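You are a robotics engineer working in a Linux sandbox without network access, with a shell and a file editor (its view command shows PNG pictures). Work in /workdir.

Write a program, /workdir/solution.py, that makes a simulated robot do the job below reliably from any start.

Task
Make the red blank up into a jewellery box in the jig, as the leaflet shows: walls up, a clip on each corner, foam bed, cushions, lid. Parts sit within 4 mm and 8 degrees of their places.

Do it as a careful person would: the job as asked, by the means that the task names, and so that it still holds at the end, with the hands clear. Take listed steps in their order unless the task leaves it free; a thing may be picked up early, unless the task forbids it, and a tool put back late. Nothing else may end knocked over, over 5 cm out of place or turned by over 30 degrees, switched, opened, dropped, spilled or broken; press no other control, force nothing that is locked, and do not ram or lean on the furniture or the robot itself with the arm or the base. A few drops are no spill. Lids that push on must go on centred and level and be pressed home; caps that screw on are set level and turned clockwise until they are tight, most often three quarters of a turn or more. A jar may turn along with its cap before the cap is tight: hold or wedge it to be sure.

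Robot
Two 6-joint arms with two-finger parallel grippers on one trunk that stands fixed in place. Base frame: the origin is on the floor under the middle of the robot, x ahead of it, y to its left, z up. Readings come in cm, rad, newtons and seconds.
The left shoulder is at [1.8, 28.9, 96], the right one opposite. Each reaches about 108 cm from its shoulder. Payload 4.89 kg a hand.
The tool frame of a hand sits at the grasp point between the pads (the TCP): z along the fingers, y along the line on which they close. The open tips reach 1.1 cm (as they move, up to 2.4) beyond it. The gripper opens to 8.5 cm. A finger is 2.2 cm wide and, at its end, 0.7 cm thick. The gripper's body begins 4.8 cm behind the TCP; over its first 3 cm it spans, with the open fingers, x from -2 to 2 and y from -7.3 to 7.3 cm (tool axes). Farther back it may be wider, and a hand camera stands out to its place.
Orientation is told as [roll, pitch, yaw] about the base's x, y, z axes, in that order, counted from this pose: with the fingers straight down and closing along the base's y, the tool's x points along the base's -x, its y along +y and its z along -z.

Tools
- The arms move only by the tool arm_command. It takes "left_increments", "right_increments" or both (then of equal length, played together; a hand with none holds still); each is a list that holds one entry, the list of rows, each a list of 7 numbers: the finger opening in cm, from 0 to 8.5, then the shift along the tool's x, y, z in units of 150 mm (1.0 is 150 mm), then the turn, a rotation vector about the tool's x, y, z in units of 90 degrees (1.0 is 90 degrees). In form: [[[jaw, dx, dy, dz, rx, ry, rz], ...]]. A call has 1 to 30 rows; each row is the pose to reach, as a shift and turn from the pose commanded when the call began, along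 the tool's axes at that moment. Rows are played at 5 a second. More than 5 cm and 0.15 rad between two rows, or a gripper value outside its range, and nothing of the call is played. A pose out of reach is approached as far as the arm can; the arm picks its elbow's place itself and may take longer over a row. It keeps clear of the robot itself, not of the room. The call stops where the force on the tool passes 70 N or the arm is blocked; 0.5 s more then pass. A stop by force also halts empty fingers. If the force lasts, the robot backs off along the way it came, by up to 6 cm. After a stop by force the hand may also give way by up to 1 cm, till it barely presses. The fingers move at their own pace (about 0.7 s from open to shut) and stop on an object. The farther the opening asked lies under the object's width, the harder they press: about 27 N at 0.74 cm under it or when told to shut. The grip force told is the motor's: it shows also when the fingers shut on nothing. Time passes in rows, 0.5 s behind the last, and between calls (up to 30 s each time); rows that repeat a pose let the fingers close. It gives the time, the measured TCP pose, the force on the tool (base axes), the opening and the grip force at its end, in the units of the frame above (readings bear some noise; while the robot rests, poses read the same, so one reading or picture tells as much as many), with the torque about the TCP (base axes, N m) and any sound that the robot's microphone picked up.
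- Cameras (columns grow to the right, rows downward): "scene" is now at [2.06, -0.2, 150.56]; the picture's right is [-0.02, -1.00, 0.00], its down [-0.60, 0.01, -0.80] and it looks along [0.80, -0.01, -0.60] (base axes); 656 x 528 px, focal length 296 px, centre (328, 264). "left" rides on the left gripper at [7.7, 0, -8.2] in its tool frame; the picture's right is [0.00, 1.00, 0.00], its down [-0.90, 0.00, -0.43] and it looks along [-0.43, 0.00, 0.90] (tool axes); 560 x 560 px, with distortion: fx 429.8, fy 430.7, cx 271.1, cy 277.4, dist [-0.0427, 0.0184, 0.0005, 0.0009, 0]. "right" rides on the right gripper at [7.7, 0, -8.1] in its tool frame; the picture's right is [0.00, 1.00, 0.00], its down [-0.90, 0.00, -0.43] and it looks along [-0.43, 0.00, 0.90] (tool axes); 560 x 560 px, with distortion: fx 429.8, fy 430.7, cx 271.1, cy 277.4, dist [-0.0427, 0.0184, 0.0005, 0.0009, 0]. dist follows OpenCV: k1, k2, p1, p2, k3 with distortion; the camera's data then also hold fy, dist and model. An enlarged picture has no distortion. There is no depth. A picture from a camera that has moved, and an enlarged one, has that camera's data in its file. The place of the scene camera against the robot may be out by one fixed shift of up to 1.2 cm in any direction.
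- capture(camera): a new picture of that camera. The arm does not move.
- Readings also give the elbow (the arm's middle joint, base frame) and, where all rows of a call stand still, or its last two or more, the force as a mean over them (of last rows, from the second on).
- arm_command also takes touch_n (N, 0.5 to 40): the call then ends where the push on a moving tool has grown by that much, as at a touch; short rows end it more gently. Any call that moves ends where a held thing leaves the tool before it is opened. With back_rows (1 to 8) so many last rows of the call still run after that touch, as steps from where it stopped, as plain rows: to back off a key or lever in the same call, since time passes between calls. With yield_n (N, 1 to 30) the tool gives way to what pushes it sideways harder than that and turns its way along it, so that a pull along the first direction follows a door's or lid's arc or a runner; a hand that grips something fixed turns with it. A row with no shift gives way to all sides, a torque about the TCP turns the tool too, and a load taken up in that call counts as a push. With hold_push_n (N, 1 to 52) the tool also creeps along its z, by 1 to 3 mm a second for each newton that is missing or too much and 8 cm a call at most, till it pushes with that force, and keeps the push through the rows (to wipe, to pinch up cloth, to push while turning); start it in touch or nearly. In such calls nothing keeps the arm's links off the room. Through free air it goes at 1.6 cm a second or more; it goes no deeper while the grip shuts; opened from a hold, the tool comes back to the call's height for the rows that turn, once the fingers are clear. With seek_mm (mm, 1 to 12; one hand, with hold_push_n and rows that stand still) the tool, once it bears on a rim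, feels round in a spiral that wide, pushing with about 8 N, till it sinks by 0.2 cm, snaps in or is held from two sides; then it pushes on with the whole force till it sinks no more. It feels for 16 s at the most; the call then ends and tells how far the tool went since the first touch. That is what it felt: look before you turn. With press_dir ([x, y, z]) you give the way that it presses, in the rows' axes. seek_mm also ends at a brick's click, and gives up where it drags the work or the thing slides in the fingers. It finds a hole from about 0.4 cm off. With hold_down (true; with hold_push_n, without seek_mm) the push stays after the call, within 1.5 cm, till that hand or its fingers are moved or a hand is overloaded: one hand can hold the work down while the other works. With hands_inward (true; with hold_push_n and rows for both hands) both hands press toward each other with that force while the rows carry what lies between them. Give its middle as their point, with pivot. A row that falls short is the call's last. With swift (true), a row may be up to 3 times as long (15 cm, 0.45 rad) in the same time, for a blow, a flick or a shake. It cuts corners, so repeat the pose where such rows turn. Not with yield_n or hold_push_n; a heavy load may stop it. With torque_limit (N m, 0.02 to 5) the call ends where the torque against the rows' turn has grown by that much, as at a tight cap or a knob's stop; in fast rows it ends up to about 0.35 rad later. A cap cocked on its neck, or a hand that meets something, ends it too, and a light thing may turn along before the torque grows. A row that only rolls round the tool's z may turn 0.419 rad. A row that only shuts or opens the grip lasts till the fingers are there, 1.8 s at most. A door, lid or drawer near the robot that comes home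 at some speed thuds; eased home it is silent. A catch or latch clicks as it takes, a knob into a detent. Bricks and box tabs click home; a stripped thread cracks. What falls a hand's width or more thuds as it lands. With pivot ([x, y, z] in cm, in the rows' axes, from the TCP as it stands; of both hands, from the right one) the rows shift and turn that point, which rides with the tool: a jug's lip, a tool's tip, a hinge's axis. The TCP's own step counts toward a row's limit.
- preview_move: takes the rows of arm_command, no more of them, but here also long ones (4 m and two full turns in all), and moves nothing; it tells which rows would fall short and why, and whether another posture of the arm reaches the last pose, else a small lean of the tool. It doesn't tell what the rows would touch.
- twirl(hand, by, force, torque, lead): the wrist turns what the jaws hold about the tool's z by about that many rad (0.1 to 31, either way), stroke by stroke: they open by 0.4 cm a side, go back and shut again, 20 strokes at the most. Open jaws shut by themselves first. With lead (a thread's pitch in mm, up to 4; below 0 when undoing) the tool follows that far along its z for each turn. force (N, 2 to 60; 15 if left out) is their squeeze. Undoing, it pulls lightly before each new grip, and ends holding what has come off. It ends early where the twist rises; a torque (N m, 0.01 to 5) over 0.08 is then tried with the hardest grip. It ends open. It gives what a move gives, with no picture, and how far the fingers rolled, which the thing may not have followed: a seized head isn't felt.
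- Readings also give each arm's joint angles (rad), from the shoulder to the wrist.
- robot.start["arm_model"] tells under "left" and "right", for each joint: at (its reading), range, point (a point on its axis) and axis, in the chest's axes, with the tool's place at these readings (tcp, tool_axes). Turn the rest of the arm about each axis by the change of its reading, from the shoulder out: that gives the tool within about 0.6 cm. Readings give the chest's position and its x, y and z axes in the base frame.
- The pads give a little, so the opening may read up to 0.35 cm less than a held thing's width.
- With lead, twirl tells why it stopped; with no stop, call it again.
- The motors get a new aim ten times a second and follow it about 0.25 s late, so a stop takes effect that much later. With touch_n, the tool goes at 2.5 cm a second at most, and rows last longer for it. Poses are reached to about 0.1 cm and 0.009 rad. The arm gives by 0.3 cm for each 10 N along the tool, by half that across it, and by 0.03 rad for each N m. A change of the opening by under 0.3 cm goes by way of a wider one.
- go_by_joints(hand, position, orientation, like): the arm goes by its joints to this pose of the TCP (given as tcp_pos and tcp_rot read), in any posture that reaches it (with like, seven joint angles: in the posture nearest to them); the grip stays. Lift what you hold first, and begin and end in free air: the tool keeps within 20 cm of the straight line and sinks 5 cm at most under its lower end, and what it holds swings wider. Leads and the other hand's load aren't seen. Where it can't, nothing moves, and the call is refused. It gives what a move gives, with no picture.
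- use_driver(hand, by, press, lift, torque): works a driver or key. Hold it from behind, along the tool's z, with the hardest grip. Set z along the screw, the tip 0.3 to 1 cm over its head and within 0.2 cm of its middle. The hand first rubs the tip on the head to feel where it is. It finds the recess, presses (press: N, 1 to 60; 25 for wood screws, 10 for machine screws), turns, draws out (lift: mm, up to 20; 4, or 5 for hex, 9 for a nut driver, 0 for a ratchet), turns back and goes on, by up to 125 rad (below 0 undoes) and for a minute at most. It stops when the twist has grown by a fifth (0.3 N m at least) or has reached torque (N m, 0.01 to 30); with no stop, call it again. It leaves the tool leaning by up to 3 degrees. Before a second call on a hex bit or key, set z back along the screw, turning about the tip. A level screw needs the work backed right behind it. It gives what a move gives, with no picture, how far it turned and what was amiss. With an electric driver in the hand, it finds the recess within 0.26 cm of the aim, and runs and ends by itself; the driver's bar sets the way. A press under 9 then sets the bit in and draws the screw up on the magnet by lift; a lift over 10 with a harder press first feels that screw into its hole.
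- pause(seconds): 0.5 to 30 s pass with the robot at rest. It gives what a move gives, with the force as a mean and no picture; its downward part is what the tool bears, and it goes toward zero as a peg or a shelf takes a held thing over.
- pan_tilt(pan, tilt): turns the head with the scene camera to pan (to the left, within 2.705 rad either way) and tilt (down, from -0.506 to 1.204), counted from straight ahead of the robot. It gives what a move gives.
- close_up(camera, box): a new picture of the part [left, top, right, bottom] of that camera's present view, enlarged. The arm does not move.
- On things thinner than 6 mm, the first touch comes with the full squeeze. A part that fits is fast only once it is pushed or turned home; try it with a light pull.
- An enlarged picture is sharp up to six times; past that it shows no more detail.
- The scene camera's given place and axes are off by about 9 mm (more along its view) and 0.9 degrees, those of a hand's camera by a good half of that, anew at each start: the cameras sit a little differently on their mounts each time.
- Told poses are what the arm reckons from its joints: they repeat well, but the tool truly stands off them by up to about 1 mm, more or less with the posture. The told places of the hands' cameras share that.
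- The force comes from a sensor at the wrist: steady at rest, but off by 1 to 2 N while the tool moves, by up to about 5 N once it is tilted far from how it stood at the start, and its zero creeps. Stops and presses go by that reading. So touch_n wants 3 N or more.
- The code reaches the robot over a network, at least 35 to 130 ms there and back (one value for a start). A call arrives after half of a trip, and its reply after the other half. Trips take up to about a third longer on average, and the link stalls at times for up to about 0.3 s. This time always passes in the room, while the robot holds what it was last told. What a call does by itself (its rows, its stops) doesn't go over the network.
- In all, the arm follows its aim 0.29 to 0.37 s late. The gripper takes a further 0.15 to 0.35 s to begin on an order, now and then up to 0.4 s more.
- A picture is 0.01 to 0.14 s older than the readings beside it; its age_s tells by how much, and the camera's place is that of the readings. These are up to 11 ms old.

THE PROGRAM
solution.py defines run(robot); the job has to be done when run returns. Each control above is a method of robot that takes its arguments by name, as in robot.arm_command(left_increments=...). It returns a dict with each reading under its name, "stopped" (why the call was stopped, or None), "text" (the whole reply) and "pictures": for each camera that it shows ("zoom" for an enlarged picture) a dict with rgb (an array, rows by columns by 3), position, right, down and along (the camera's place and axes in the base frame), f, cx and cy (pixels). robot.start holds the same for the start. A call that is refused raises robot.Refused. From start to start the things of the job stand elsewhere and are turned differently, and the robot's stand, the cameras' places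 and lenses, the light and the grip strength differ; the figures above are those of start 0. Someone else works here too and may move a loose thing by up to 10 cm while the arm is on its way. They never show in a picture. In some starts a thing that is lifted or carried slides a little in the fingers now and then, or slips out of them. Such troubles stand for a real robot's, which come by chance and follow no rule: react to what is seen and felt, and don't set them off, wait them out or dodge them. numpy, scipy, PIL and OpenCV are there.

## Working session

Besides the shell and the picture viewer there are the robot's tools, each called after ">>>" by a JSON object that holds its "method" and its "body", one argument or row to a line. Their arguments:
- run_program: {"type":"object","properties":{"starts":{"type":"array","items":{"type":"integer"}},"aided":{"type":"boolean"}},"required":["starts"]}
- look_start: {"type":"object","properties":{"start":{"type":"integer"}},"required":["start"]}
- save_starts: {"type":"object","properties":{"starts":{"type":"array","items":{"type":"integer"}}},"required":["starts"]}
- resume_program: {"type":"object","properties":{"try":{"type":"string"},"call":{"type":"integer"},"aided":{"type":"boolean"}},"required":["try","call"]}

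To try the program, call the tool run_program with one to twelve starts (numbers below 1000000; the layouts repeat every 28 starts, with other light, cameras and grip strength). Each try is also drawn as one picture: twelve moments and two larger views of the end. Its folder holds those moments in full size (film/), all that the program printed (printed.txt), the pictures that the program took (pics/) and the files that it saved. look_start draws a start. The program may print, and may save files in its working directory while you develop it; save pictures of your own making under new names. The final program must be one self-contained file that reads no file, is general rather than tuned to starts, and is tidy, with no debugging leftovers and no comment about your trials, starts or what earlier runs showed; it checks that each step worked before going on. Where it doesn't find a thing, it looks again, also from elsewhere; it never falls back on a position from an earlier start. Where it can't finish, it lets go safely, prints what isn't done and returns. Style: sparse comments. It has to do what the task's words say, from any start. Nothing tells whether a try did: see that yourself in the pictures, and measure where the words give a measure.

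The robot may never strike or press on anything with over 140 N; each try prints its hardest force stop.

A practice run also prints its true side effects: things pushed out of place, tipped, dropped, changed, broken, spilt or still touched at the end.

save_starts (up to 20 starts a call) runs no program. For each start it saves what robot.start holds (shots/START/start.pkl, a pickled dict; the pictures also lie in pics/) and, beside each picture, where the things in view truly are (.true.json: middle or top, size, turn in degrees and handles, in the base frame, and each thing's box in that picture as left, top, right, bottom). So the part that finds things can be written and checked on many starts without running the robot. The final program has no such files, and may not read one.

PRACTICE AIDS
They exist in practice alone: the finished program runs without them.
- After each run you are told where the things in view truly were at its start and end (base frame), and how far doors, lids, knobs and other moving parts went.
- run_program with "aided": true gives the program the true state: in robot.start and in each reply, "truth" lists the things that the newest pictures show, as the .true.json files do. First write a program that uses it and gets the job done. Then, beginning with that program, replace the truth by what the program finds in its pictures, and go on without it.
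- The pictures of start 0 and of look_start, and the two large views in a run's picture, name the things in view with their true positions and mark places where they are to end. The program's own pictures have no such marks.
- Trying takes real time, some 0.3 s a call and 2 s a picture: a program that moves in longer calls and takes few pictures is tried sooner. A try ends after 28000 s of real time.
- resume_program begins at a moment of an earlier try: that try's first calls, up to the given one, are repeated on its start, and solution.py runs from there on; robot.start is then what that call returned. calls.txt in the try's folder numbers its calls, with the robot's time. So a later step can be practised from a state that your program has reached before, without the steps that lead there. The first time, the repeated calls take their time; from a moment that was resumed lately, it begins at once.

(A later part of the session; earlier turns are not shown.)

```bash
cd /workdir; ls -R runs/004_start0; cat runs/004_start0/calls.txt; head -50 runs/004_start0/printed.txt
```

```text
runs/004_start0:
calls.txt
film
film.png
pics
printed.txt
solution.py

runs/004_start0/film:
00_0s.png
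01_0s.png
02_7s.png
03_7s.png
04_7s.png
05_7s.png
06_13s.png
07_13s.png
08_13s.png
09_13s.png
10_15s.png
11_15s.png

runs/004_start0/pics:
000_left.json
000_left.png
000_right.json
000_right.png
000_scene.json
000_scene.png
001_zoom.json
001_zoom.png
002_zoom.json
002_zoom.png
003_zoom.json
003_zoom.png
005_right.json
005_right.png
006_zoom.json
006_zoom.png
009_right.json
009_right.png
011_right.json
011_right.png
013_left.json
013_left.png
016_left.json
016_left.png
018_left.json
018_left.png
1 0.1 s close_up
2 0.2 s close_up
3 0.3 s close_up
4 3.6 s arm_command
5 3.7 s capture
6 3.8 s close_up
7 6.7 s arm_command
8 6.8 s capture
9 8.8 s arm_command
10 8.9 s capture
11 11.2 s arm_command
12 11.2 s capture
13 13.1 s arm_command
14 13.1 s capture
15 15.2 s arm_command
16 15.3 s capture
6.56 times; it has an f, cx and cy of its own
{'position': array([  2.06,  -0.2 , 150.56]), 'right': array([-0.0185, -0.9998,  0.    ]), 'down': array([-0.6041,  0.0112, -0.7969]), 'along': array([ 0.7967, -0.0147, -0.6042]), 'f': 1942.8, 'cx': -209.9, 'cy': 585.4, 'age_s': 0.123} (528, 656, 3)
time_s: 3.6
left_tcp_pos: [54.74, 12.11, 101.85]
left_tcp_rot: [0.0, -0.001, 0.0]
left_force: [-0.2, 0.6, -0.2]
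left_wrist_torque: [-0.08, -0.03, 0.01]
left_finger_gap: 8.53
left_finger_force: 0.1
left_joint angles: [0.314, 0.192, 0.0, 1.681, 1.874, 1.571, 0.312]
left_elbow: [13.5, 38.8, 137.7]
right_tcp_pos: [79.98, -11.57, 92.12]
right_tcp_rot: [0.0, 0.0, 0.0]
right_force: [-0.3, -0.3, 0.2]
right_wrist_torque: [0.05, -0.06, -0.01]
right_finger_gap: 8.53
right_finger_force: 0.2
right_joint angles: [0.222, 0.806, 0.0, 0.998, 1.806, 1.571, 0.222]
right_elbow: [35.8, -34.6, 125.39]
right joints allow a turn about the tool's z of: [2.793, -3.142]
chest position: [0.01, -0.0, 96.0]
chest axes: [[1.0, 0.0, 0.0], [0.0, 1.0, 0.0], [0.0, 0.0, 1.0]]
head pan, tilt: [-0.019, 0.649] ['stopped', 'text', 'time_s', 'left_tcp_pos', 'left_tcp_rot', 'left_force', 'left_wrist_torque', 'left_finger_gap', 'left_finger_force', 'left_joint angles', 'left_elbow', 'right_tcp_pos', 'right_tcp_rot', 'right_force', 'right_wrist_torque', 'right_finger_gap', 'right_finger_force', 'right_joint angles', 'right_elbow', "right joints allow a turn about the tool's z of", 'chest position', 'chest axes', 'head pan, tilt', 'truth', 'pictures'] []
{'position': array([ 72.33, -11.41, 100.26]), 'right': array([-1.4e-03,  1.0e+00,  6.0e-04]), 'down': array([0.9025, 0.001 , 0.4305]), 'along': array([ 0.4305,  0.0011, -0.9025]), 'f': 659.8, 'cx': 266.3, 'cy': 276.1, 'age_s': 0.109} (560, 560, 3)
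time_s: 6.7
left_tcp_pos: [54.74, 12.12, 101.85]
left_tcp_rot: [0.0, -0.001, 0.0]
left_force: [-0.2, 0.7, 0.0]
left_wrist_torque: [-0.11, -0.02, 0.0]
left_finger_gap: 8.53
left_finger_force: 0.1
left_joint angles: [0.312, 0.192, 0.0, 1.681, 1.874, 1.571, 0.312]
left_elbow: [13.5, 38.8, 137.7]
right_tcp_pos: [87.99, -29.81, 91.89]
right_tcp_rot: [0.0, 0.0, 0.0]
right_force: [0.3, -0.4, 0.3]
right_wrist_torque: [0.05, 0.01, 0.0]
right_finger_gap: 8.53
right_finger_force: 0.0
right_joint angles: [-0.014, 0.895, 0.0, 0.843, 1.738, 1.571, -0.016]
right_elbow: [39.18, -41.8, 122.61]
right joints allow a turn about the tool's z of: [2.967, -2.967]
chest position: [0.01, -0.0, 96.0]
chest axes: [[1.0, 0.0, 0.0], [0.0, 1.0, 0.0], [0.0, 0.0, 1.0]]
head pan, tilt: [-0.019, 0.649] ['stopped', 'text', 'time_s', 'left_tcp_pos', 'left_tcp_rot', 'left_force', 'left_wrist_torque', 'left_finger_gap', 'left_finger_force', 'left_joint angles', 'left_elbow', 'right_tcp_pos', 'right_tcp_rot', 'right_force', 'right_wrist_torque', 'right_finger_gap', 'right_finger_force', 'right_joint angles', 'right_elbow', "right joints allow a turn about the tool's z of", 'chest position', 'chest axes', 'head pan, tilt', 'truth', 'pictures'] []
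time_s: 8.8
left_tcp_pos: [54.75, 12.09, 101.84]
left_tcp_rot: [-0.002, -0.001, 0.0]
left_force: [-0.6, 0.7, 0.2]
left_wrist_torque: [-0.09, -0.09, 0.0]
```

View /workdir/runs/004_start0/film.png

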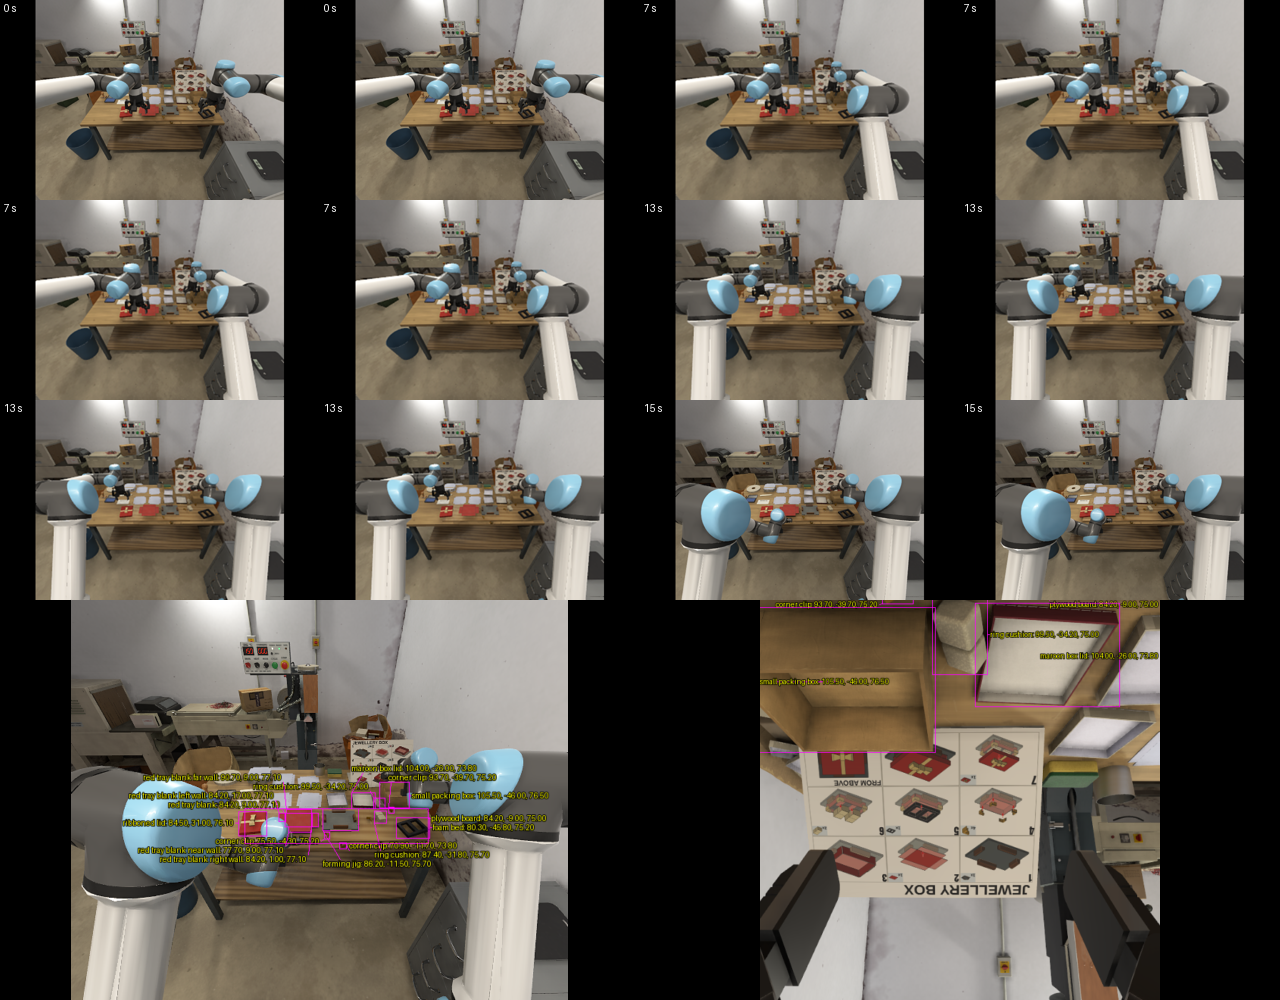

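View /workdir/runs/004_start0/pics/001_zoom.png

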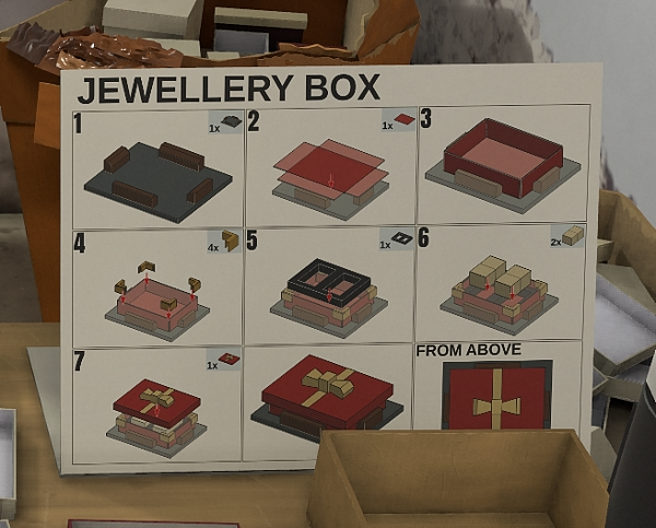

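View /workdir/runs/004_start0/pics/002_zoom.png

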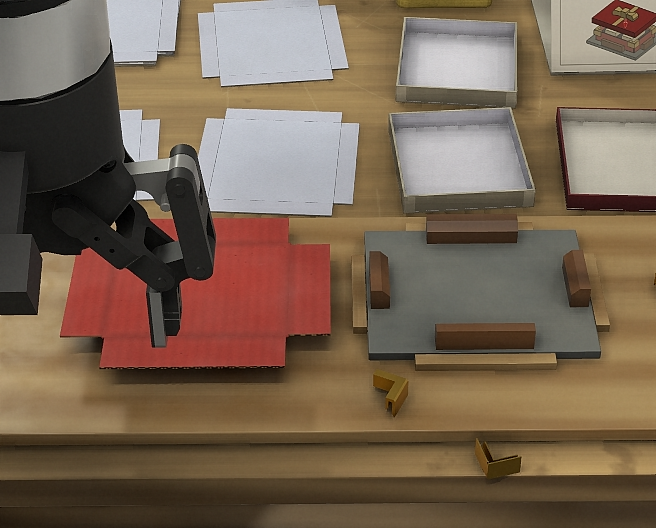

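View /workdir/runs/004_start0/pics/003_zoom.png

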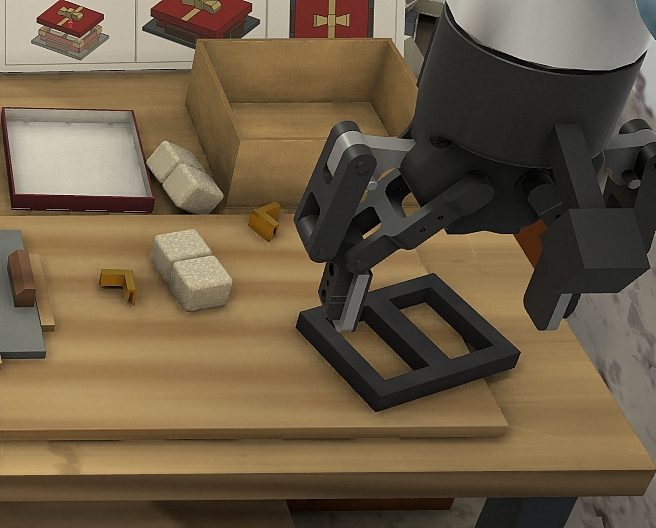

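View /workdir/runs/004_start0/pics/006_zoom.png

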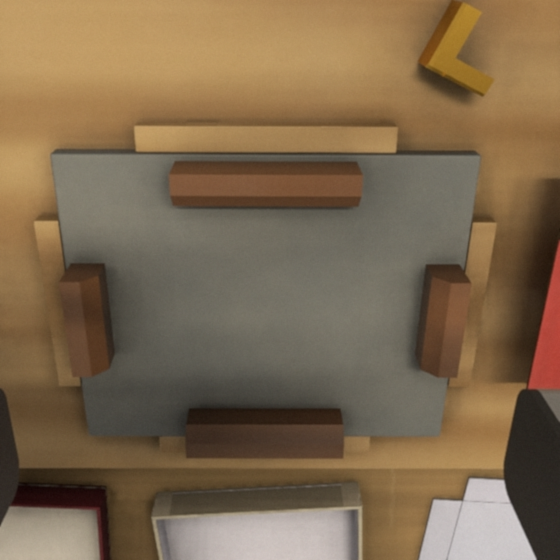

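View /workdir/runs/004_start0/pics/009_right.png

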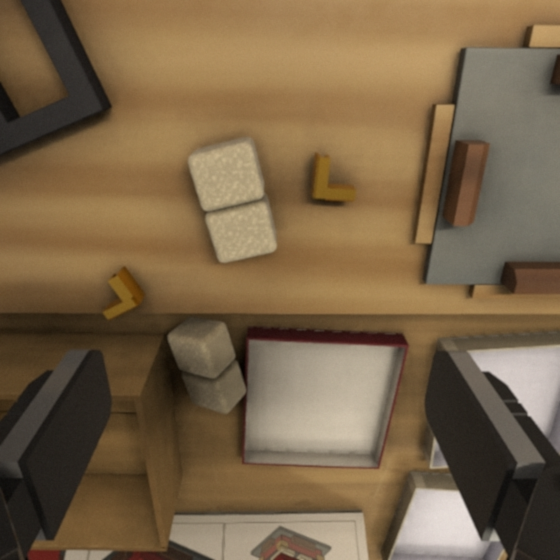

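View /workdir/runs/004_start0/pics/018_left.png

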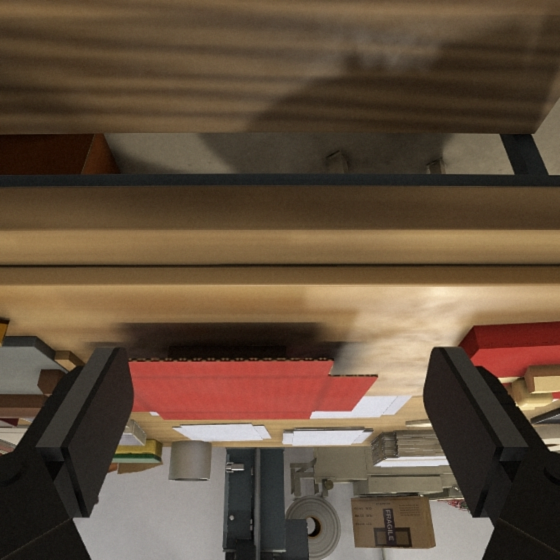

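```bash
cd /workdir; cat > dev/explib.py <<'E'
import numpy as np, pickle, time, cv2, json
from scipy.spatial.transform import Rotation as Rot
R0=np.diag([-1.,1,-1])
def pose(r,h):
    return np.array(r[h+'_tcp_pos']), Rot.from_euler('xyz',r[h+'_tcp_rot']).as_matrix()@R0
def ori(pitch=0,yaw=0,roll=0):
    return Rot.from_euler('xyz',[roll,pitch,yaw]).as_matrix()@R0
CAM=np.array([7.7,0,-8.15]); ALONG=np.array([-0.431,0,0.9023])
class X:
    def __init__(s,robot):
        s.rb=robot; s.r=robot.start; s.jaw={'left':8.5,'right':8.5}
    def move(s,h,p,R=None,jaw=None,step=4,hold=0,**kw):
        p0,Ra=pose(s.r,h)
        if R is None: R=Ra
        if jaw is not None: s.jaw[h]=jaw
        d=Ra.T@(np.array(p)-p0); w=Rot.from_matrix(Ra.T@R).as_rotvec()
        n=int(max(np.linalg.norm(d)/step,np.linalg.norm(w)/0.12))+1
        if n+hold>30:
            s.move(h,p0+Ra@d/2,Ra@Rot.from_rotvec(w/2).as_matrix(),step=step,**kw)
            return s.move(h,p,R,step=step,hold=hold,**kw)
        rows=[[s.jaw[h],*(d*k/n/15),*(w*k/n/(np.pi/2))] for k in range(1,n+1)]
        rows+=[rows[-1]]*hold
        s.r=r=s.rb.arm_command(**{h+'_increments':[rows]},**kw)
        print(h,'->',np.round(p,2),r[h+'_tcp_pos'],r[h+'_tcp_rot'],'F',r[h+'_force'],'gap',r[h+'_finger_gap'],r[h+'_finger_force'],r['stopped'], [l for l in r['text'].split('\n') if not l.startswith(('left','right','time','chest','head'))])
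        return r
    def aim(s,h,P,dist,R):
        return s.move(h,np.array(P)-R@(CAM+ALONG*dist),R,hold=1)
    def zoom(s,h,P,size):
        p,R=pose(s.r,h)
        q=R.T@(np.array(P)-p)-CAM
        z=q@ALONG; u=271.1+430*q[1]/z; v=277.4+430*(q@np.array([-0.9023,0,-0.431]))/z
        w=max(430*size/z/2,46)
        u=np.clip(u,w,560-w); v=np.clip(v,w,560-w)
        r=s.rb.close_up(camera=h,box=[int(u-w),int(v-w),int(u+w),int(v+w)])
        return r
E
cat dev/explib.py > solution.py; cat >> solution.py <<'E'
def run(robot):
    x=X(robot)
    h='right'
    x.aim(h,[70.9,-11.7,73.8],20,ori(0.44)); x.zoom(h,[70.9,-11.7,73.8],4)
    x.aim(h,[70.9,-11.7,73.8],20,ori(-0.3)); x.zoom(h,[70.9,-11.7,73.8],4)
    x.aim(h,[75.5,-4.3,75.2],20,ori(-0.3)); x.zoom(h,[75.5,-4.3,75.2],4)
    x.aim(h,[75.5,-4.3,75.2],20,ori(0.44)); x.zoom(h,[75.5,-4.3,75.2],4)
    x.aim(h,[86.2,-11.5,75.7],25,ori(-0.4)); x.zoom(h,[86.2,-11.5,75.7],22); x.zoom(h,[86.2,-18.5,75.7],7)
    x.aim(h,[86.1,-26.1,75.2],20,ori(-0.3)); x.zoom(h,[86.1,-26.1,75.2],4);x.zoom(h,[87.4,-31.8,75.7],9)
    x.aim(h,[80.3,-45.8,75.2],25,ori(0.2)); x.zoom(h,[80.3,-45.8,75.2],16)
    x.move(h,[88,-35,98],ori(-0.8),hold=1)
    robot.close_up(camera=h,box=[50,160,230,340])
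    robot.close_up(camera=h,box=[220,160,400,340])
    robot.close_up(camera=h,box=[50,250,230,430])
    robot.close_up(camera=h,box=[220,250,400,430])
    h='left'
    x.aim(h,[84.5,31,77],25,ori(0.1)); x.zoom(h,[84.5,31,77],18)
    x.move(h,[70,31,88],ori(-0.7))
    x.aim(h,[84.5,31,77],28,ori(-0.7)); x.zoom(h,[84.5,31,77],18);x.zoom(h,[84.5,31,78.5],8)
    x.aim(h,[84.2,9,76],32,ori(-0.95)); x.zoom(h,[84.2,9,76],20)
E
```

```text
(no output)
```

>>> {"method": "run_program", "body": {
  "starts": [0],
  "aided": true
}}

```text
start 0: the program ran to its end; ended at 27 s after 29 calls; force stops 0; side effects: none; picture: runs/005_start0/film.png
truly, at the start (base frame, cm): red tray blank middle [84.2, 9.0, 77.1], turned -90.0 degrees; corner clip middle [70.9, -11.7, 73.8], turned -165.0 degrees; corner clip middle [93.7, -39.7, 75.2], turned 28.0 degrees; corner clip middle [75.5, -4.3, 75.2], turned -116.0 degrees; corner clip middle [86.1, -26.1, 75.2], turned -93.0 degrees; foam bed middle [80.3, -45.8, 75.2], turned 110.0 degrees; ring cushion middle [99.5, -34.2, 75.0], turned 103.0 degrees; ring cushion middle [87.4, -31.8, 75.7], turned 104.0 degrees; ribboned lid middle [84.5, 31.0, 76.1], turned -173.0 degrees; red tray blank near wall middle [77.7, 9.0, 77.1], turned to -0.0 degrees (shut 90.0, open 0.0); red tray blank left wall middle [84.2, 17.0, 77.1], turned to -0.0 degrees (shut 90.0, open 0.0); red tray blank right wall middle [84.2, 1.0, 77.1], turned to -0.0 degrees (shut 90.0, open 0.0); red tray blank far wall middle [90.7, 9.0, 77.1], turned to -0.0 degrees (shut 90.0, open 0.0)
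truly, at the end (base frame, cm): red tray blank middle [84.2, 9.0, 77.1], turned -90.0 degrees; corner clip middle [70.9, -11.7, 73.8], turned -165.0 degrees; corner clip middle [93.7, -39.7, 75.2], turned 28.0 degrees; corner clip middle [75.5, -4.3, 75.2], turned -116.0 degrees; foam bed middle [80.3, -45.8, 75.2], turned 110.0 degrees; ring cushion middle [99.5, -34.2, 75.0], turned 103.0 degrees; ring cushion middle [87.4, -31.8, 75.7], turned 104.0 degrees; ribboned lid middle [84.5, 31.0, 76.1], turned -173.0 degrees; red tray blank near wall middle [77.7, 9.0, 77.1], turned to -0.0 degrees (shut 90.0, open 0.0); red tray blank left wall middle [84.2, 17.0, 77.1], turned to -0.0 degrees (shut 90.0, open 0.0); red tray blank right wall middle [84.2, 1.0, 77.1], turned to -0.0 degrees (shut 90.0, open 0.0); red tray blank far wall middle [90.7, 9.0, 77.1], turned to -0.0 degrees (shut 90.0, open 0.0); plywood board middle [84.2, -9.0, 75.0], turned -90.0 degrees; small packing box middle [105.5, -46.0, 76.5], turned -90.0 degrees; maroon box lid middle [104.0, -26.0, 73.8], turned -93.0 degrees; forming jig middle [86.2, -11.5, 75.7], turned -90.0 degrees
truly, parts that move: red tray blank near wall turns from 90 (shut) to 0 (open) degrees: -0 at the start, -0 to -0 on the way, -0 at the end; red tray blank left wall turns from 90 (shut) to 0 (open) degrees: -0 at the start, -0 to -0 on the way, -0 at the end; red tray blank right wall turns from 90 (shut) to 0 (open) degrees: -0 at the start, -0 to -0 on the way, -0 at the end; red tray blank far wall turns from 90 (shut) to 0 (open) degrees: -0 at the start, -0 to -0 on the way, -0 at the end; front right blank near short wall turns from 0 (shut) to 90 (open) degrees: 0 at the start, 0 to 0 on the way, 0 at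 the end; front left blank near short wall turns from 0 (shut) to 90 (open) degrees: 0 at the start, 0 to 0 on the way, 0 at the end; front left blank left long wall turns from 0 (shut) to 90 (open) degrees: 0 at the start, 0 to 0 on the way, 0 at the end
right -> [ 74.28 -11.7   83.15] [74.24, -11.67, 83.17] [-0.004, 0.438, 0.003] F [0.0, 0.7, 0.9] gap 8.53 0.1 None []
right -> [ 67.1  -11.7   82.98] [67.19, -11.66, 83.03] [0.009, -0.296, -0.003] F [-0.5, -0.3, -0.1] gap 8.53 0.1 None []
right -> [71.7  -4.3  84.38] [71.63, -4.28, 84.38] [-0.003, -0.302, -0.001] F [-0.2, -1.1, 0.6] gap 8.53 0.1 None []
right -> [78.88 -4.3  84.55] [78.7, -4.36, 84.54] [0.002, 0.41, -0.002] F [0.4, 1.6, 0.6] gap 8.53 0.0 None []
right -> [ 77.76 -11.5   87.77] [77.72, -11.58, 87.7] [-0.002, -0.391, 0.004] F [-0.8, -0.3, 0.4] gap 8.53 0.1 None []
right -> [ 82.3  -26.1   84.38] [82.22, -26.1, 84.42] [-0.002, -0.304, 0.0] F [-0.4, -0.6, 0.5] gap 8.53 0.1 None []
right -> [ 80.15 -45.8   89.93] [80.05, -45.82, 89.94] [0.003, 0.197, 0.0] F [0.8, 1.0, -0.5] gap 8.53 0.1 None []
right -> [ 88 -35  98] [88.11, -34.91, 97.95] [-0.009, -0.794, 0.003] F [-1.7, -1.2, 1.1] gap 8.53 0.2 None []
left -> [82.88 31.   91.64] [82.94, 30.99, 91.57] [0.002, 0.1, -0.004] F [0.0, 0.2, 0.1] gap 8.53 0.1 None []
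left -> [70 31 88] [69.89, 30.92, 88.06] [-0.007, -0.7, 0.005] F [-0.1, 0.2, 0.2] gap 8.53 0.0 None []
left -> [70.13 31.   87.28] [70.22, 31.02, 87.24] [0.005, -0.698, -0.002] F [-0.5, -0.1, 0.8] gap 8.53 0.1 None []
left -> [63.8  9.  83.1] [63.8, 8.96, 83.1] [-0.005, -0.953, 0.009] F [-0.4, 0.4, 0.6] gap 8.53 0.0 None []
```

```bash
cd /workdir; cat > dev/mont.py <<'E'
import sys,cv2,numpy as np,glob,os
def mont(files,out,cols=3,size=None,flip=True):
    ims=[]
    for f in files:
        im=cv2.imread(f)
        if flip and im.shape[0]==560: im=im[::-1,::-1].copy()
        s=size or 560
        im=cv2.resize(im,(s,int(s*im.shape[0]/im.shape[1])),interpolation=cv2.INTER_AREA)
        c=np.zeros((s,s,3),np.uint8); c[:min(s,im.shape[0])]=im[:s]
        cv2.putText(c,os.path.basename(f)[:-4],(4,14),0,0.5,(0,255,0),1)
        ims.append(c)
    while len(ims)%cols: ims.append(ims[0]*0)
    cv2.imwrite(out,np.vstack([np.hstack(ims[i:i+cols]) for i in range(0,len(ims),cols)]))
if __name__=='__main__':
    mont(sys.argv[4:],sys.argv[1],int(sys.argv[2]),int(sys.argv[3]))
E
mkdir -p v; cd runs/005_start0/pics; ls *zoom.png; f=($(ls *zoom.png)); python3 /workdir/dev/mont.py /workdir/v/a.png 3 500 ${f[@]:0:6};python3 /workdir/dev/mont.py /workdir/v/b.png 3 500 ${f[@]:6:3} ${f[@]:13:4}; python3 /workdir/dev/mont.py /workdir/v/c.png 2 560 ${f[@]:9:4}
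```

```text
002_zoom.png
005_zoom.png
007_zoom.png
009_zoom.png
012_zoom.png
013_zoom.png
015_zoom.png
016_zoom.png
018_zoom.png
021_zoom.png
022_zoom.png
023_zoom.png
024_zoom.png
026_zoom.png
030_zoom.png
031_zoom.png
033_zoom.png
```

View /workdir/v/a.png

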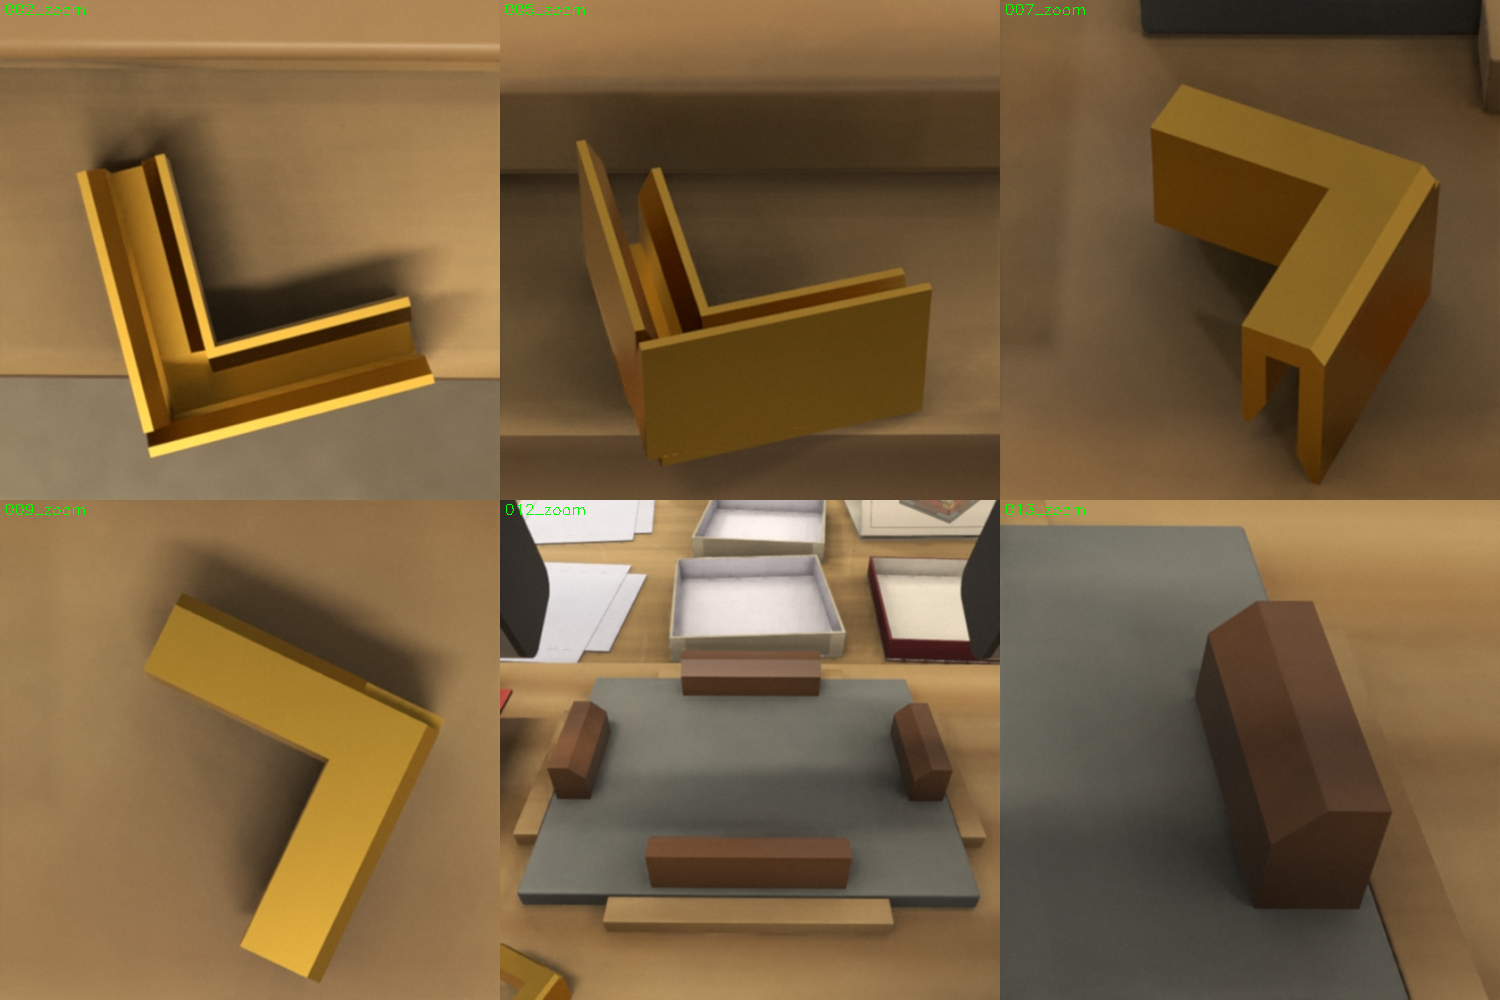

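View /workdir/v/b.png

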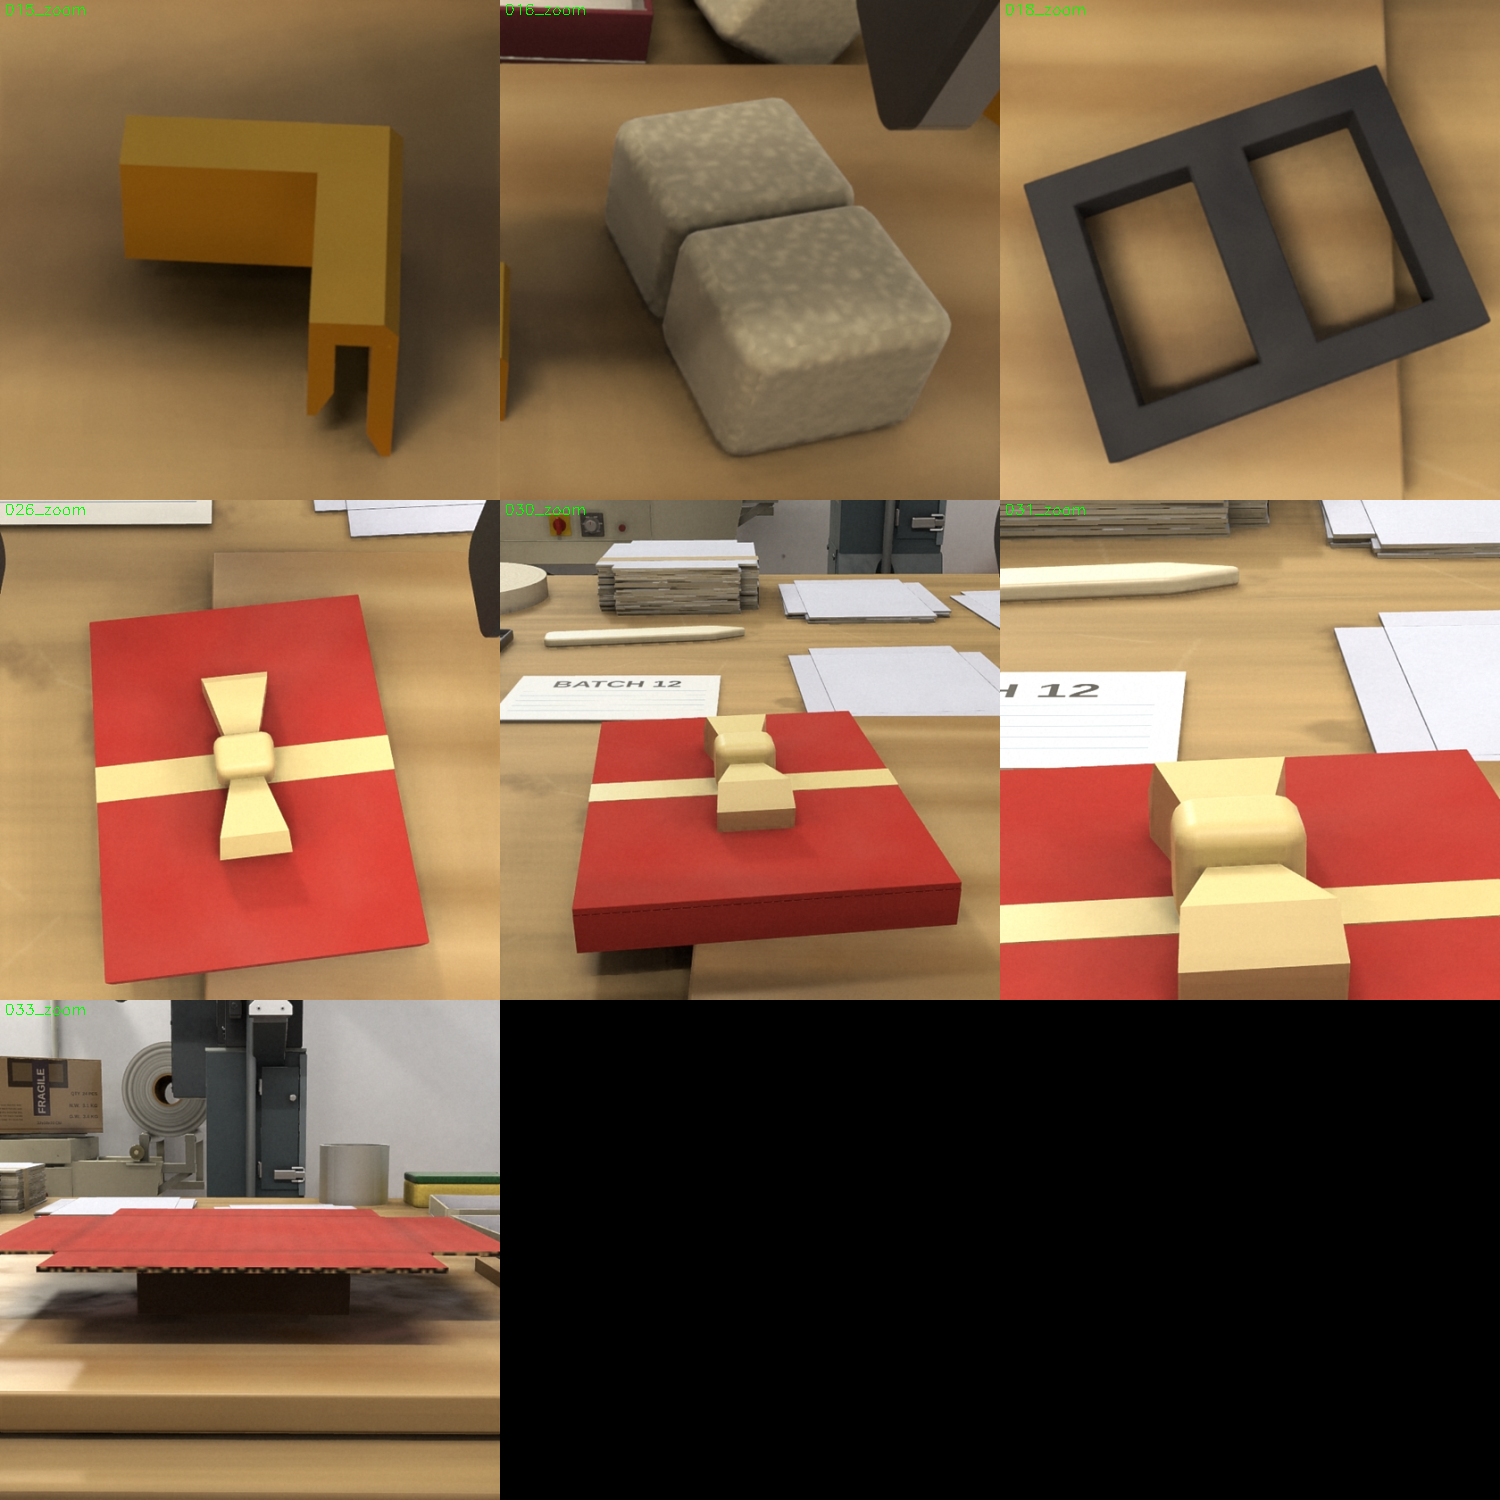

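View /workdir/v/c.png

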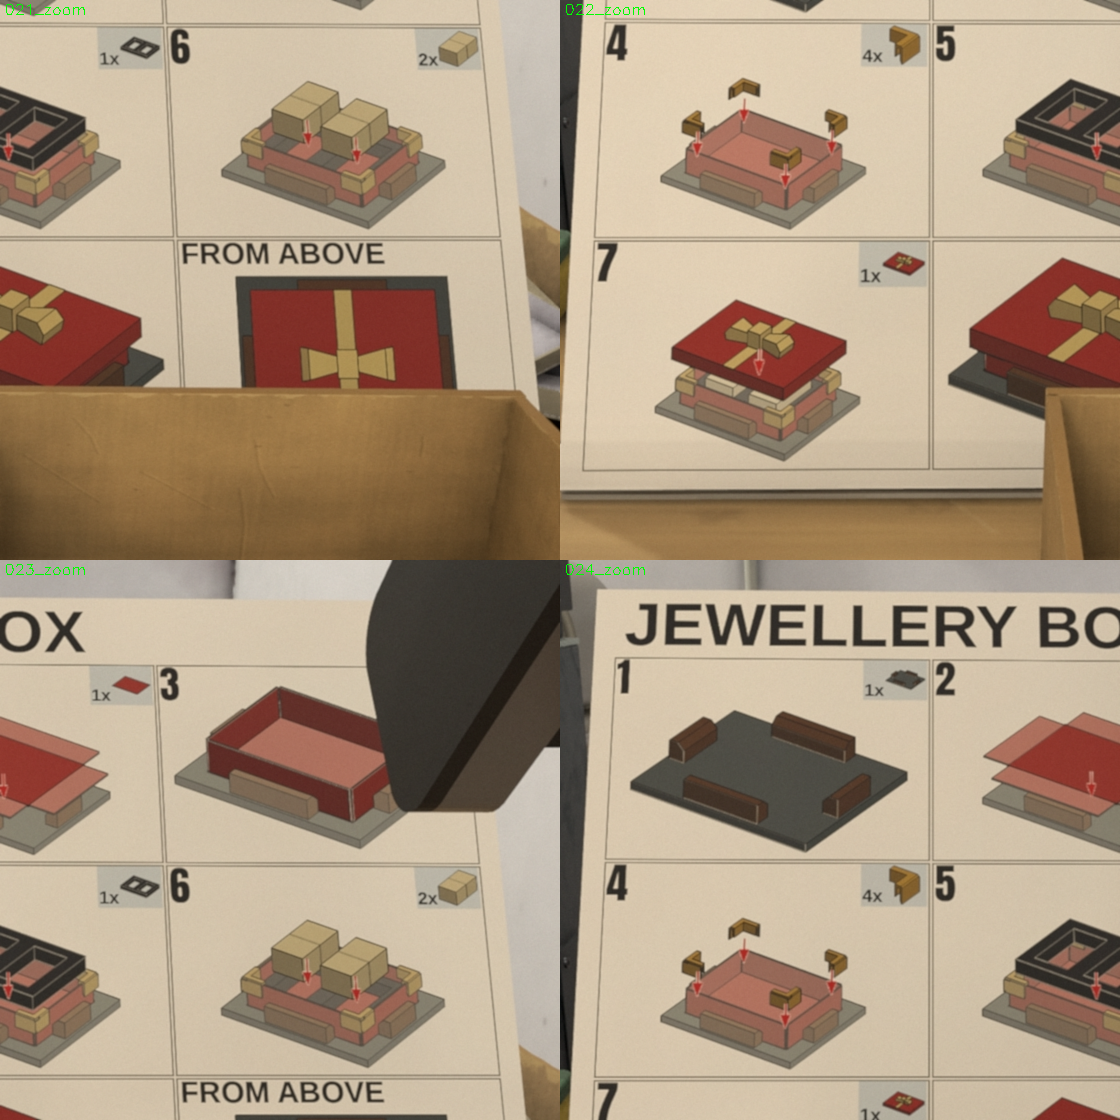

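```bash
cd /workdir; cat > dev/c1_core.py <<'E'
import itertools
from math import acos, asin, atan2, cos, hypot, pi, radians, sin, sqrt

import cv2
import numpy as np
from scipy.spatial.transform import Rotation

# Lengths are in cm, angles in rad; a pose is a 4 x 4 matrix in the base frame.
EX, EY, EZ = np.eye(3)
DOWN = np.diag([-1.0, 1.0, -1.0])


class Trouble(Exception):
    pass


def unit(v):
    v = np.asarray(v, float)
    return v / np.maximum(np.linalg.norm(v, axis=-1, keepdims=True), 1e-12)


def turn(vector):
    return cv2.Rodrigues(np.array(vector, float))[0]


def turn_of(R):
    return Rotation.from_matrix(R[:3, :3]).as_rotvec()


def pose(p=(0, 0, 0), R=None):
    T = np.eye(4)
    T[:3, 3] = p
    if R is not None:
        T[:3, :3] = R
    return T


def level(p, yaw=0.0):
    return pose(p, turn(EZ * yaw))


def inv(T):
    return pose(-T[:3, :3].T @ T[:3, 3], T[:3, :3].T)


def apply(T, points):
    return np.asarray(points, float) @ T[:3, :3].T + T[:3, 3]


def shifted(T, by):
    return pose(T[:3, 3] + by, T[:3, :3])


def raised(T, by):
    return shifted(T, EZ * by)


def yaw_of(T):
    return atan2(T[1, 0] - T[0, 1], T[0, 0] + T[1, 1])


def tilt_of(T):
    return acos(np.clip(T[2, 2], -1, 1))


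def apart(A, B):
    """Distance and angle between two poses."""
    c = (np.sum(A[:3, :3] * B[:3, :3]) - 1) / 2
    return np.linalg.norm(A[:3, 3] - B[:3, 3]), acos(np.clip(c, -1, 1))


def between(A, B, k):
    w = turn_of(A[:3, :3].T @ B[:3, :3])
    return pose(A[:3, 3] + k * (B[:3, 3] - A[:3, 3]), A[:3, :3] @ turn(k * w))


def wrap(a):
    return (a + pi) % (2 * pi) - pi


# ---------------------------------------------------------------- arms and cameras

class View:
    """An undistorted picture and the pose of the hand that took it."""

    def __init__(self, picture, hand, arm):
        self.rgb = np.ascontiguousarray(picture['rgb'])
        self.f, self.centre = picture['f'], np.array([picture['cx'], picture['cy']])
        self.hand, self.arm, self.gap = hand, arm, arm.gap
        self.size = np.array(self.rgb.shape[1::-1])
        self.cache = {}

    @property
    def camera(self):
        return self.hand @ self.arm.mount

    def project(self, points, camera=None):
        q = apply(inv(self.camera if camera is None else camera), points)
        return q[..., :2] / np.maximum(q[..., 2:], 1.0) * self.f + self.centre

    def rays(self, pixels):
        q = (np.asarray(pixels, float) - self.centre) / self.f
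        return unit(np.concatenate([q, np.ones_like(q[..., :1])], -1) @ self.camera[:3, :3].T)

    def on_plane(self, pixels, z):
        origin, d = self.camera[:3, 3], self.rays(pixels)
        return origin + d * (z - origin[2]) / d[..., 2:]


class Arm:
    def __init__(self, robot, side):
        self.robot, self.side = robot, side
        self.read(robot.start)
        self.aim, self.jaw = self.pose, min(self.gap, 8.5)
        pic = robot.start['pictures'][side]
        axes = Rotation.from_matrix(np.column_stack([pic['right'], pic['down'], pic['along']])).as_matrix()
        self.mount = self.told_mount = inv(self.pose) @ pose(pic['position'], axes)
        self.lens, self.frame = (pic['f'], pic['cx'], pic['cy']), pic['rgb'].shape[1::-1]
        model = robot.start['arm_model'][side]
        joint, axis = np.array(model['point']), np.array(model['axis'])
        self.base = joint[0] + robot.start['chest position']
        across = np.eye(3) - np.outer(axis[1], axis[1])
        self.upper = np.linalg.norm(across @ (joint[3] - joint[1]))
        self.fore = np.linalg.norm(across @ (joint[4] - joint[3]))
        self.offset = (joint[5] - joint[0]) @ axis[1]
        self.knuckle = abs((joint[6] - joint[5]) @ axis[5])
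        self.length = abs((np.array(model['tcp']) - joint[5]) @ axis[6])

    def read(self, reply):
        s = self.side
        self.pose = pose(reply[s + '_tcp_pos'], Rotation.from_euler('xyz', reply[s + '_tcp_rot']).as_matrix() @ DOWN)
        self.gap, self.squeeze = reply[s + '_finger_gap'], reply[s + '_finger_force']
        self.force, self.stopped = np.array(reply[s + '_force']), reply['stopped']

    def posture(self, T):
        """Spare reach, wrist spin and wrist place for a tool pose; None if the arm cannot take it."""
        z = T[:3, 2]
        w = T[:3, 3] - self.length * z - self.base
        r = hypot(w[0], w[1])
        if r < 25:
            return None
        heading = atan2(w[1], w[0]) - asin(self.offset / r)
        ahead, side = np.array([cos(heading), sin(heading), 0]), np.array([-sin(heading), cos(heading), 0])
        za, zs = z @ ahead, z @ side
        if abs(zs) > 0.9:
            return None
        link = (za * EZ - z[2] * ahead) / hypot(za, z[2])
        p = w - self.knuckle * link
        spare = self.upper + self.fore - hypot(p @ ahead, p[2])
        spin = atan2(link @ T[:3, 1], -link @ T[:3, 0])
        if not 0.8 < spare < 50 or abs(spin) > 2.95:
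            return None
        return spare, spin, p + self.base

    def leaning(self, point, lean, spin=0.0):
        """Tool pose at a point, leaning away from the shoulder and spun about its own axis."""
        d = np.asarray(point) - self.base
        heading = atan2(d[1], d[0]) - asin(self.offset / hypot(d[0], d[1]))
        return pose(point, turn(EZ * heading) @ turn(-EY * lean) @ DOWN @ turn(EZ * spin))

    def play(self, poses, hold=0, **options):
        """Runs through closely spaced poses; tells whether the last one was reached without a stop."""
        poses = list(poses) + [poses[-1]] * hold
        for first in range(0, len(poses), 30):
            part, back = poses[first:first + 30], inv(self.aim)
            rows = [[float(v) for v in (self.jaw, *(D[:3, 3] / 15), *(turn_of(D) / (pi / 2)))]
                    for D in (back @ T for T in part)]
            self.read(self.robot.arm_command(**{self.side + '_increments': [rows]}, **options))
            self.aim = part[-1]
            off = apart(self.aim, self.pose)
            if self.stopped or off[0] > 0.6 or off[1] > 0.06:
                self.aim = self.pose
                return False
        return True

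    def move(self, *targets, step=4.0, swing=0.14, jaw=None, hold=0, **options):
        if jaw is not None:
            self.jaw = float(np.clip(jaw, 0, 8.5))
        poses, last = [], self.aim
        for T in targets:
            distance, angle = apart(last, T)
            n = int(max(distance / step, angle / swing)) + 1
            poses += [between(last, T, (k + 1) / n) for k in range(n)]
            last = T
        return self.play(poses, hold, **options)

    def spins(self, A, B):
        """Poses from A to B that lean the short way and spin the way the wrist allows."""
        axis = np.cross(A[:3, 2], B[:3, 2])
        lean = unit(axis) * atan2(np.linalg.norm(axis), A[:3, 2] @ B[:3, 2])
        rest = turn_of((turn(lean) @ A[:3, :3]).T @ B[:3, :3])[2]
        a, b = self.posture(A), self.posture(B)
        if a and b:
            rest += 2 * pi * round((a[1] - b[1] - rest) / (2 * pi))
        n = int(max(apart(A, B)[0] / 4.5, hypot(np.linalg.norm(lean), rest) / 0.13)) + 1
        return [pose(A[:3, 3] + k * (B[:3, 3] - A[:3, 3]), turn(k * lean) @ A[:3, :3] @ turn(EZ * k * rest))
                for k in np.arange(1, n + 1) / n]

    def go(self, *targets, jaw=None, hold=0):
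        if jaw is not None:
            self.jaw = float(np.clip(jaw, 0, 8.5))
        poses = [self.aim]
        for T in targets:
            poses += self.spins(poses[-1], T)
        return self.play(poses[1:], hold)

    def grip(self, jaw):
        self.move(self.aim, jaw=jaw, hold=4)

    def rest(self, seconds=0.5):
        self.read(self.robot.pause(seconds=seconds))

    def look(self, point=None, width=None):
        """A picture: the whole view, or an enlarged one of about that width round a point."""
        w, h = self.frame
        box = [0, 0, w, h]
        if point is not None:
            f, cx, cy = self.lens
            q = apply(inv(self.pose @ self.mount), point)
            half = np.clip(f * width / q[2] / 2, w / 12, min(w, h) / 2)
            u = np.clip(cx + f * q[0] / q[2], half, w - half)
            v = np.clip(cy + f * q[1] / q[2], half, h - half)
            box = [int(round(c)) for c in (u - half, v - half, u + half, v + half)]
        reply = self.robot.close_up(camera=self.side, box=box)
        if self.side + '_tcp_pos' in reply:
            self.read(reply)
        return View(reply['pictures']['zoom'], self.pose, self)

    def sighting(self, point, distance, lean, spin=0.0):
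        """Tool pose that has a point in the middle of the camera's view."""
        T = self.leaning(point, lean, spin)
        return shifted(T, -T[:3, :3] @ (self.mount[:3, 3] + distance * self.mount[:3, 2]))
E
cat > dev/dbg.py <<'E'

import pickle as _pk, time as _time, types as _types
_T0 = _time.time()
_LOG = {'n': 0, 'truth': {}}
def log(*a):
    print('[%d %.0fs]' % (_LOG['n'], _time.time() - _T0), *[np.round(x, 3).tolist() if isinstance(x, (np.ndarray, float, tuple)) else x for x in a])
def dump_view(v):
    return dict(png=cv2.imencode('.png', v.rgb)[1], f=v.f, centre=v.centre, hand=v.hand, gap=v.gap, side=v.arm.side, mount=v.arm.mount, told=v.arm.told_mount)
def save(name, views=(), **kw):
    _pk.dump(dict(views=[dump_view(v) for v in views], truth=_LOG['truth'], **kw), open('%04d_%s.pkl' % (_LOG['n'], name), 'wb'))
class Spy:
    def __init__(s, robot):
        s.r = robot; s.start = robot.start; s.Refused = robot.Refused; _LOG['truth'] = robot.start.get('truth'); s.last = robot.start; s.verbose = False
    def __getattr__(s, name):
        fn = getattr(s.r, name)
        def call(**kw):
            r = fn(**kw); _LOG['n'] += 1; s.last = r
            if r.get('pictures'): _LOG['truth'] = r.get('truth')
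            extra = [l for l in r['text'].split('\n') if not l.startswith(('left', 'right', 'time', 'chest', 'head')) and 'times; it has' not in l]
            if name == 'arm_command':
                h = 'left' if 'left_increments' in kw else 'right'
                if s.verbose or extra or r['stopped']:
                    log('  ', h, r[h + '_tcp_pos'], r[h + '_tcp_rot'], 'F', r[h + '_force'], 'gap', r[h + '_finger_gap'], r[h + '_finger_force'], r['stopped'], extra)
            elif extra: log('  ', name, extra)
            return r
        return call
def truth(name):
    t = _LOG['truth'] or []
    if isinstance(t, dict): t = t['things']
    return [x for x in t if x['name'] == name]
E
cat > dev/e_survey.py <<'E'
def run(robot):
    robot = Spy(robot); robot.verbose = True
    L, R = Arm(robot, 'left'), Arm(robot, 'right')
    b = np.array(truth('red tray blank')[0]['centre']); J = b + [2, -20.5, -2]
    L.go(L.leaning([55, 42, 105], 0.2))
    vs = []
    R.go(R.sighting(np.array([80, -12, 75.]), 48, 0.0), hold=2); vs.append(R.look())
    save('over', vs)
    vs = []
    for lean, spin, d in [(0.15, 0, 27), (0.3, 1.6, 27), (0.45, 2.8, 27), (0.55, 0, 30), (0.3, -1.6, 27), (0.45, -2.8, 33)]:
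        T = R.sighting(J, d, lean, spin)
        log(R.posture(T), T[:3, 3], robot.last['right_joint angles'])
        R.go(T, hold=2); log('err', apart(R.pose, T), robot.last['right_joint angles']); vs.append(R.look(J, 24)); log('err', apart(R.pose, T))
    save('cal', vs)
    vs = []
    for dx, dy in [(0, 0), (12, -8), (12, -22), (12, -36), (-6, -36), (-6, -18)]:
        T = R.sighting(J + [dx, dy, 0], 33, 0.45, -2.8)
        log(R.posture(T), T[:3, 3])
        R.go(T, hold=2); vs.append(R.look())
    save('survey', vs)
E
cat dev/c1_core.py dev/dbg.py dev/e_survey.py > solution.py
```

```text
(no output)
```

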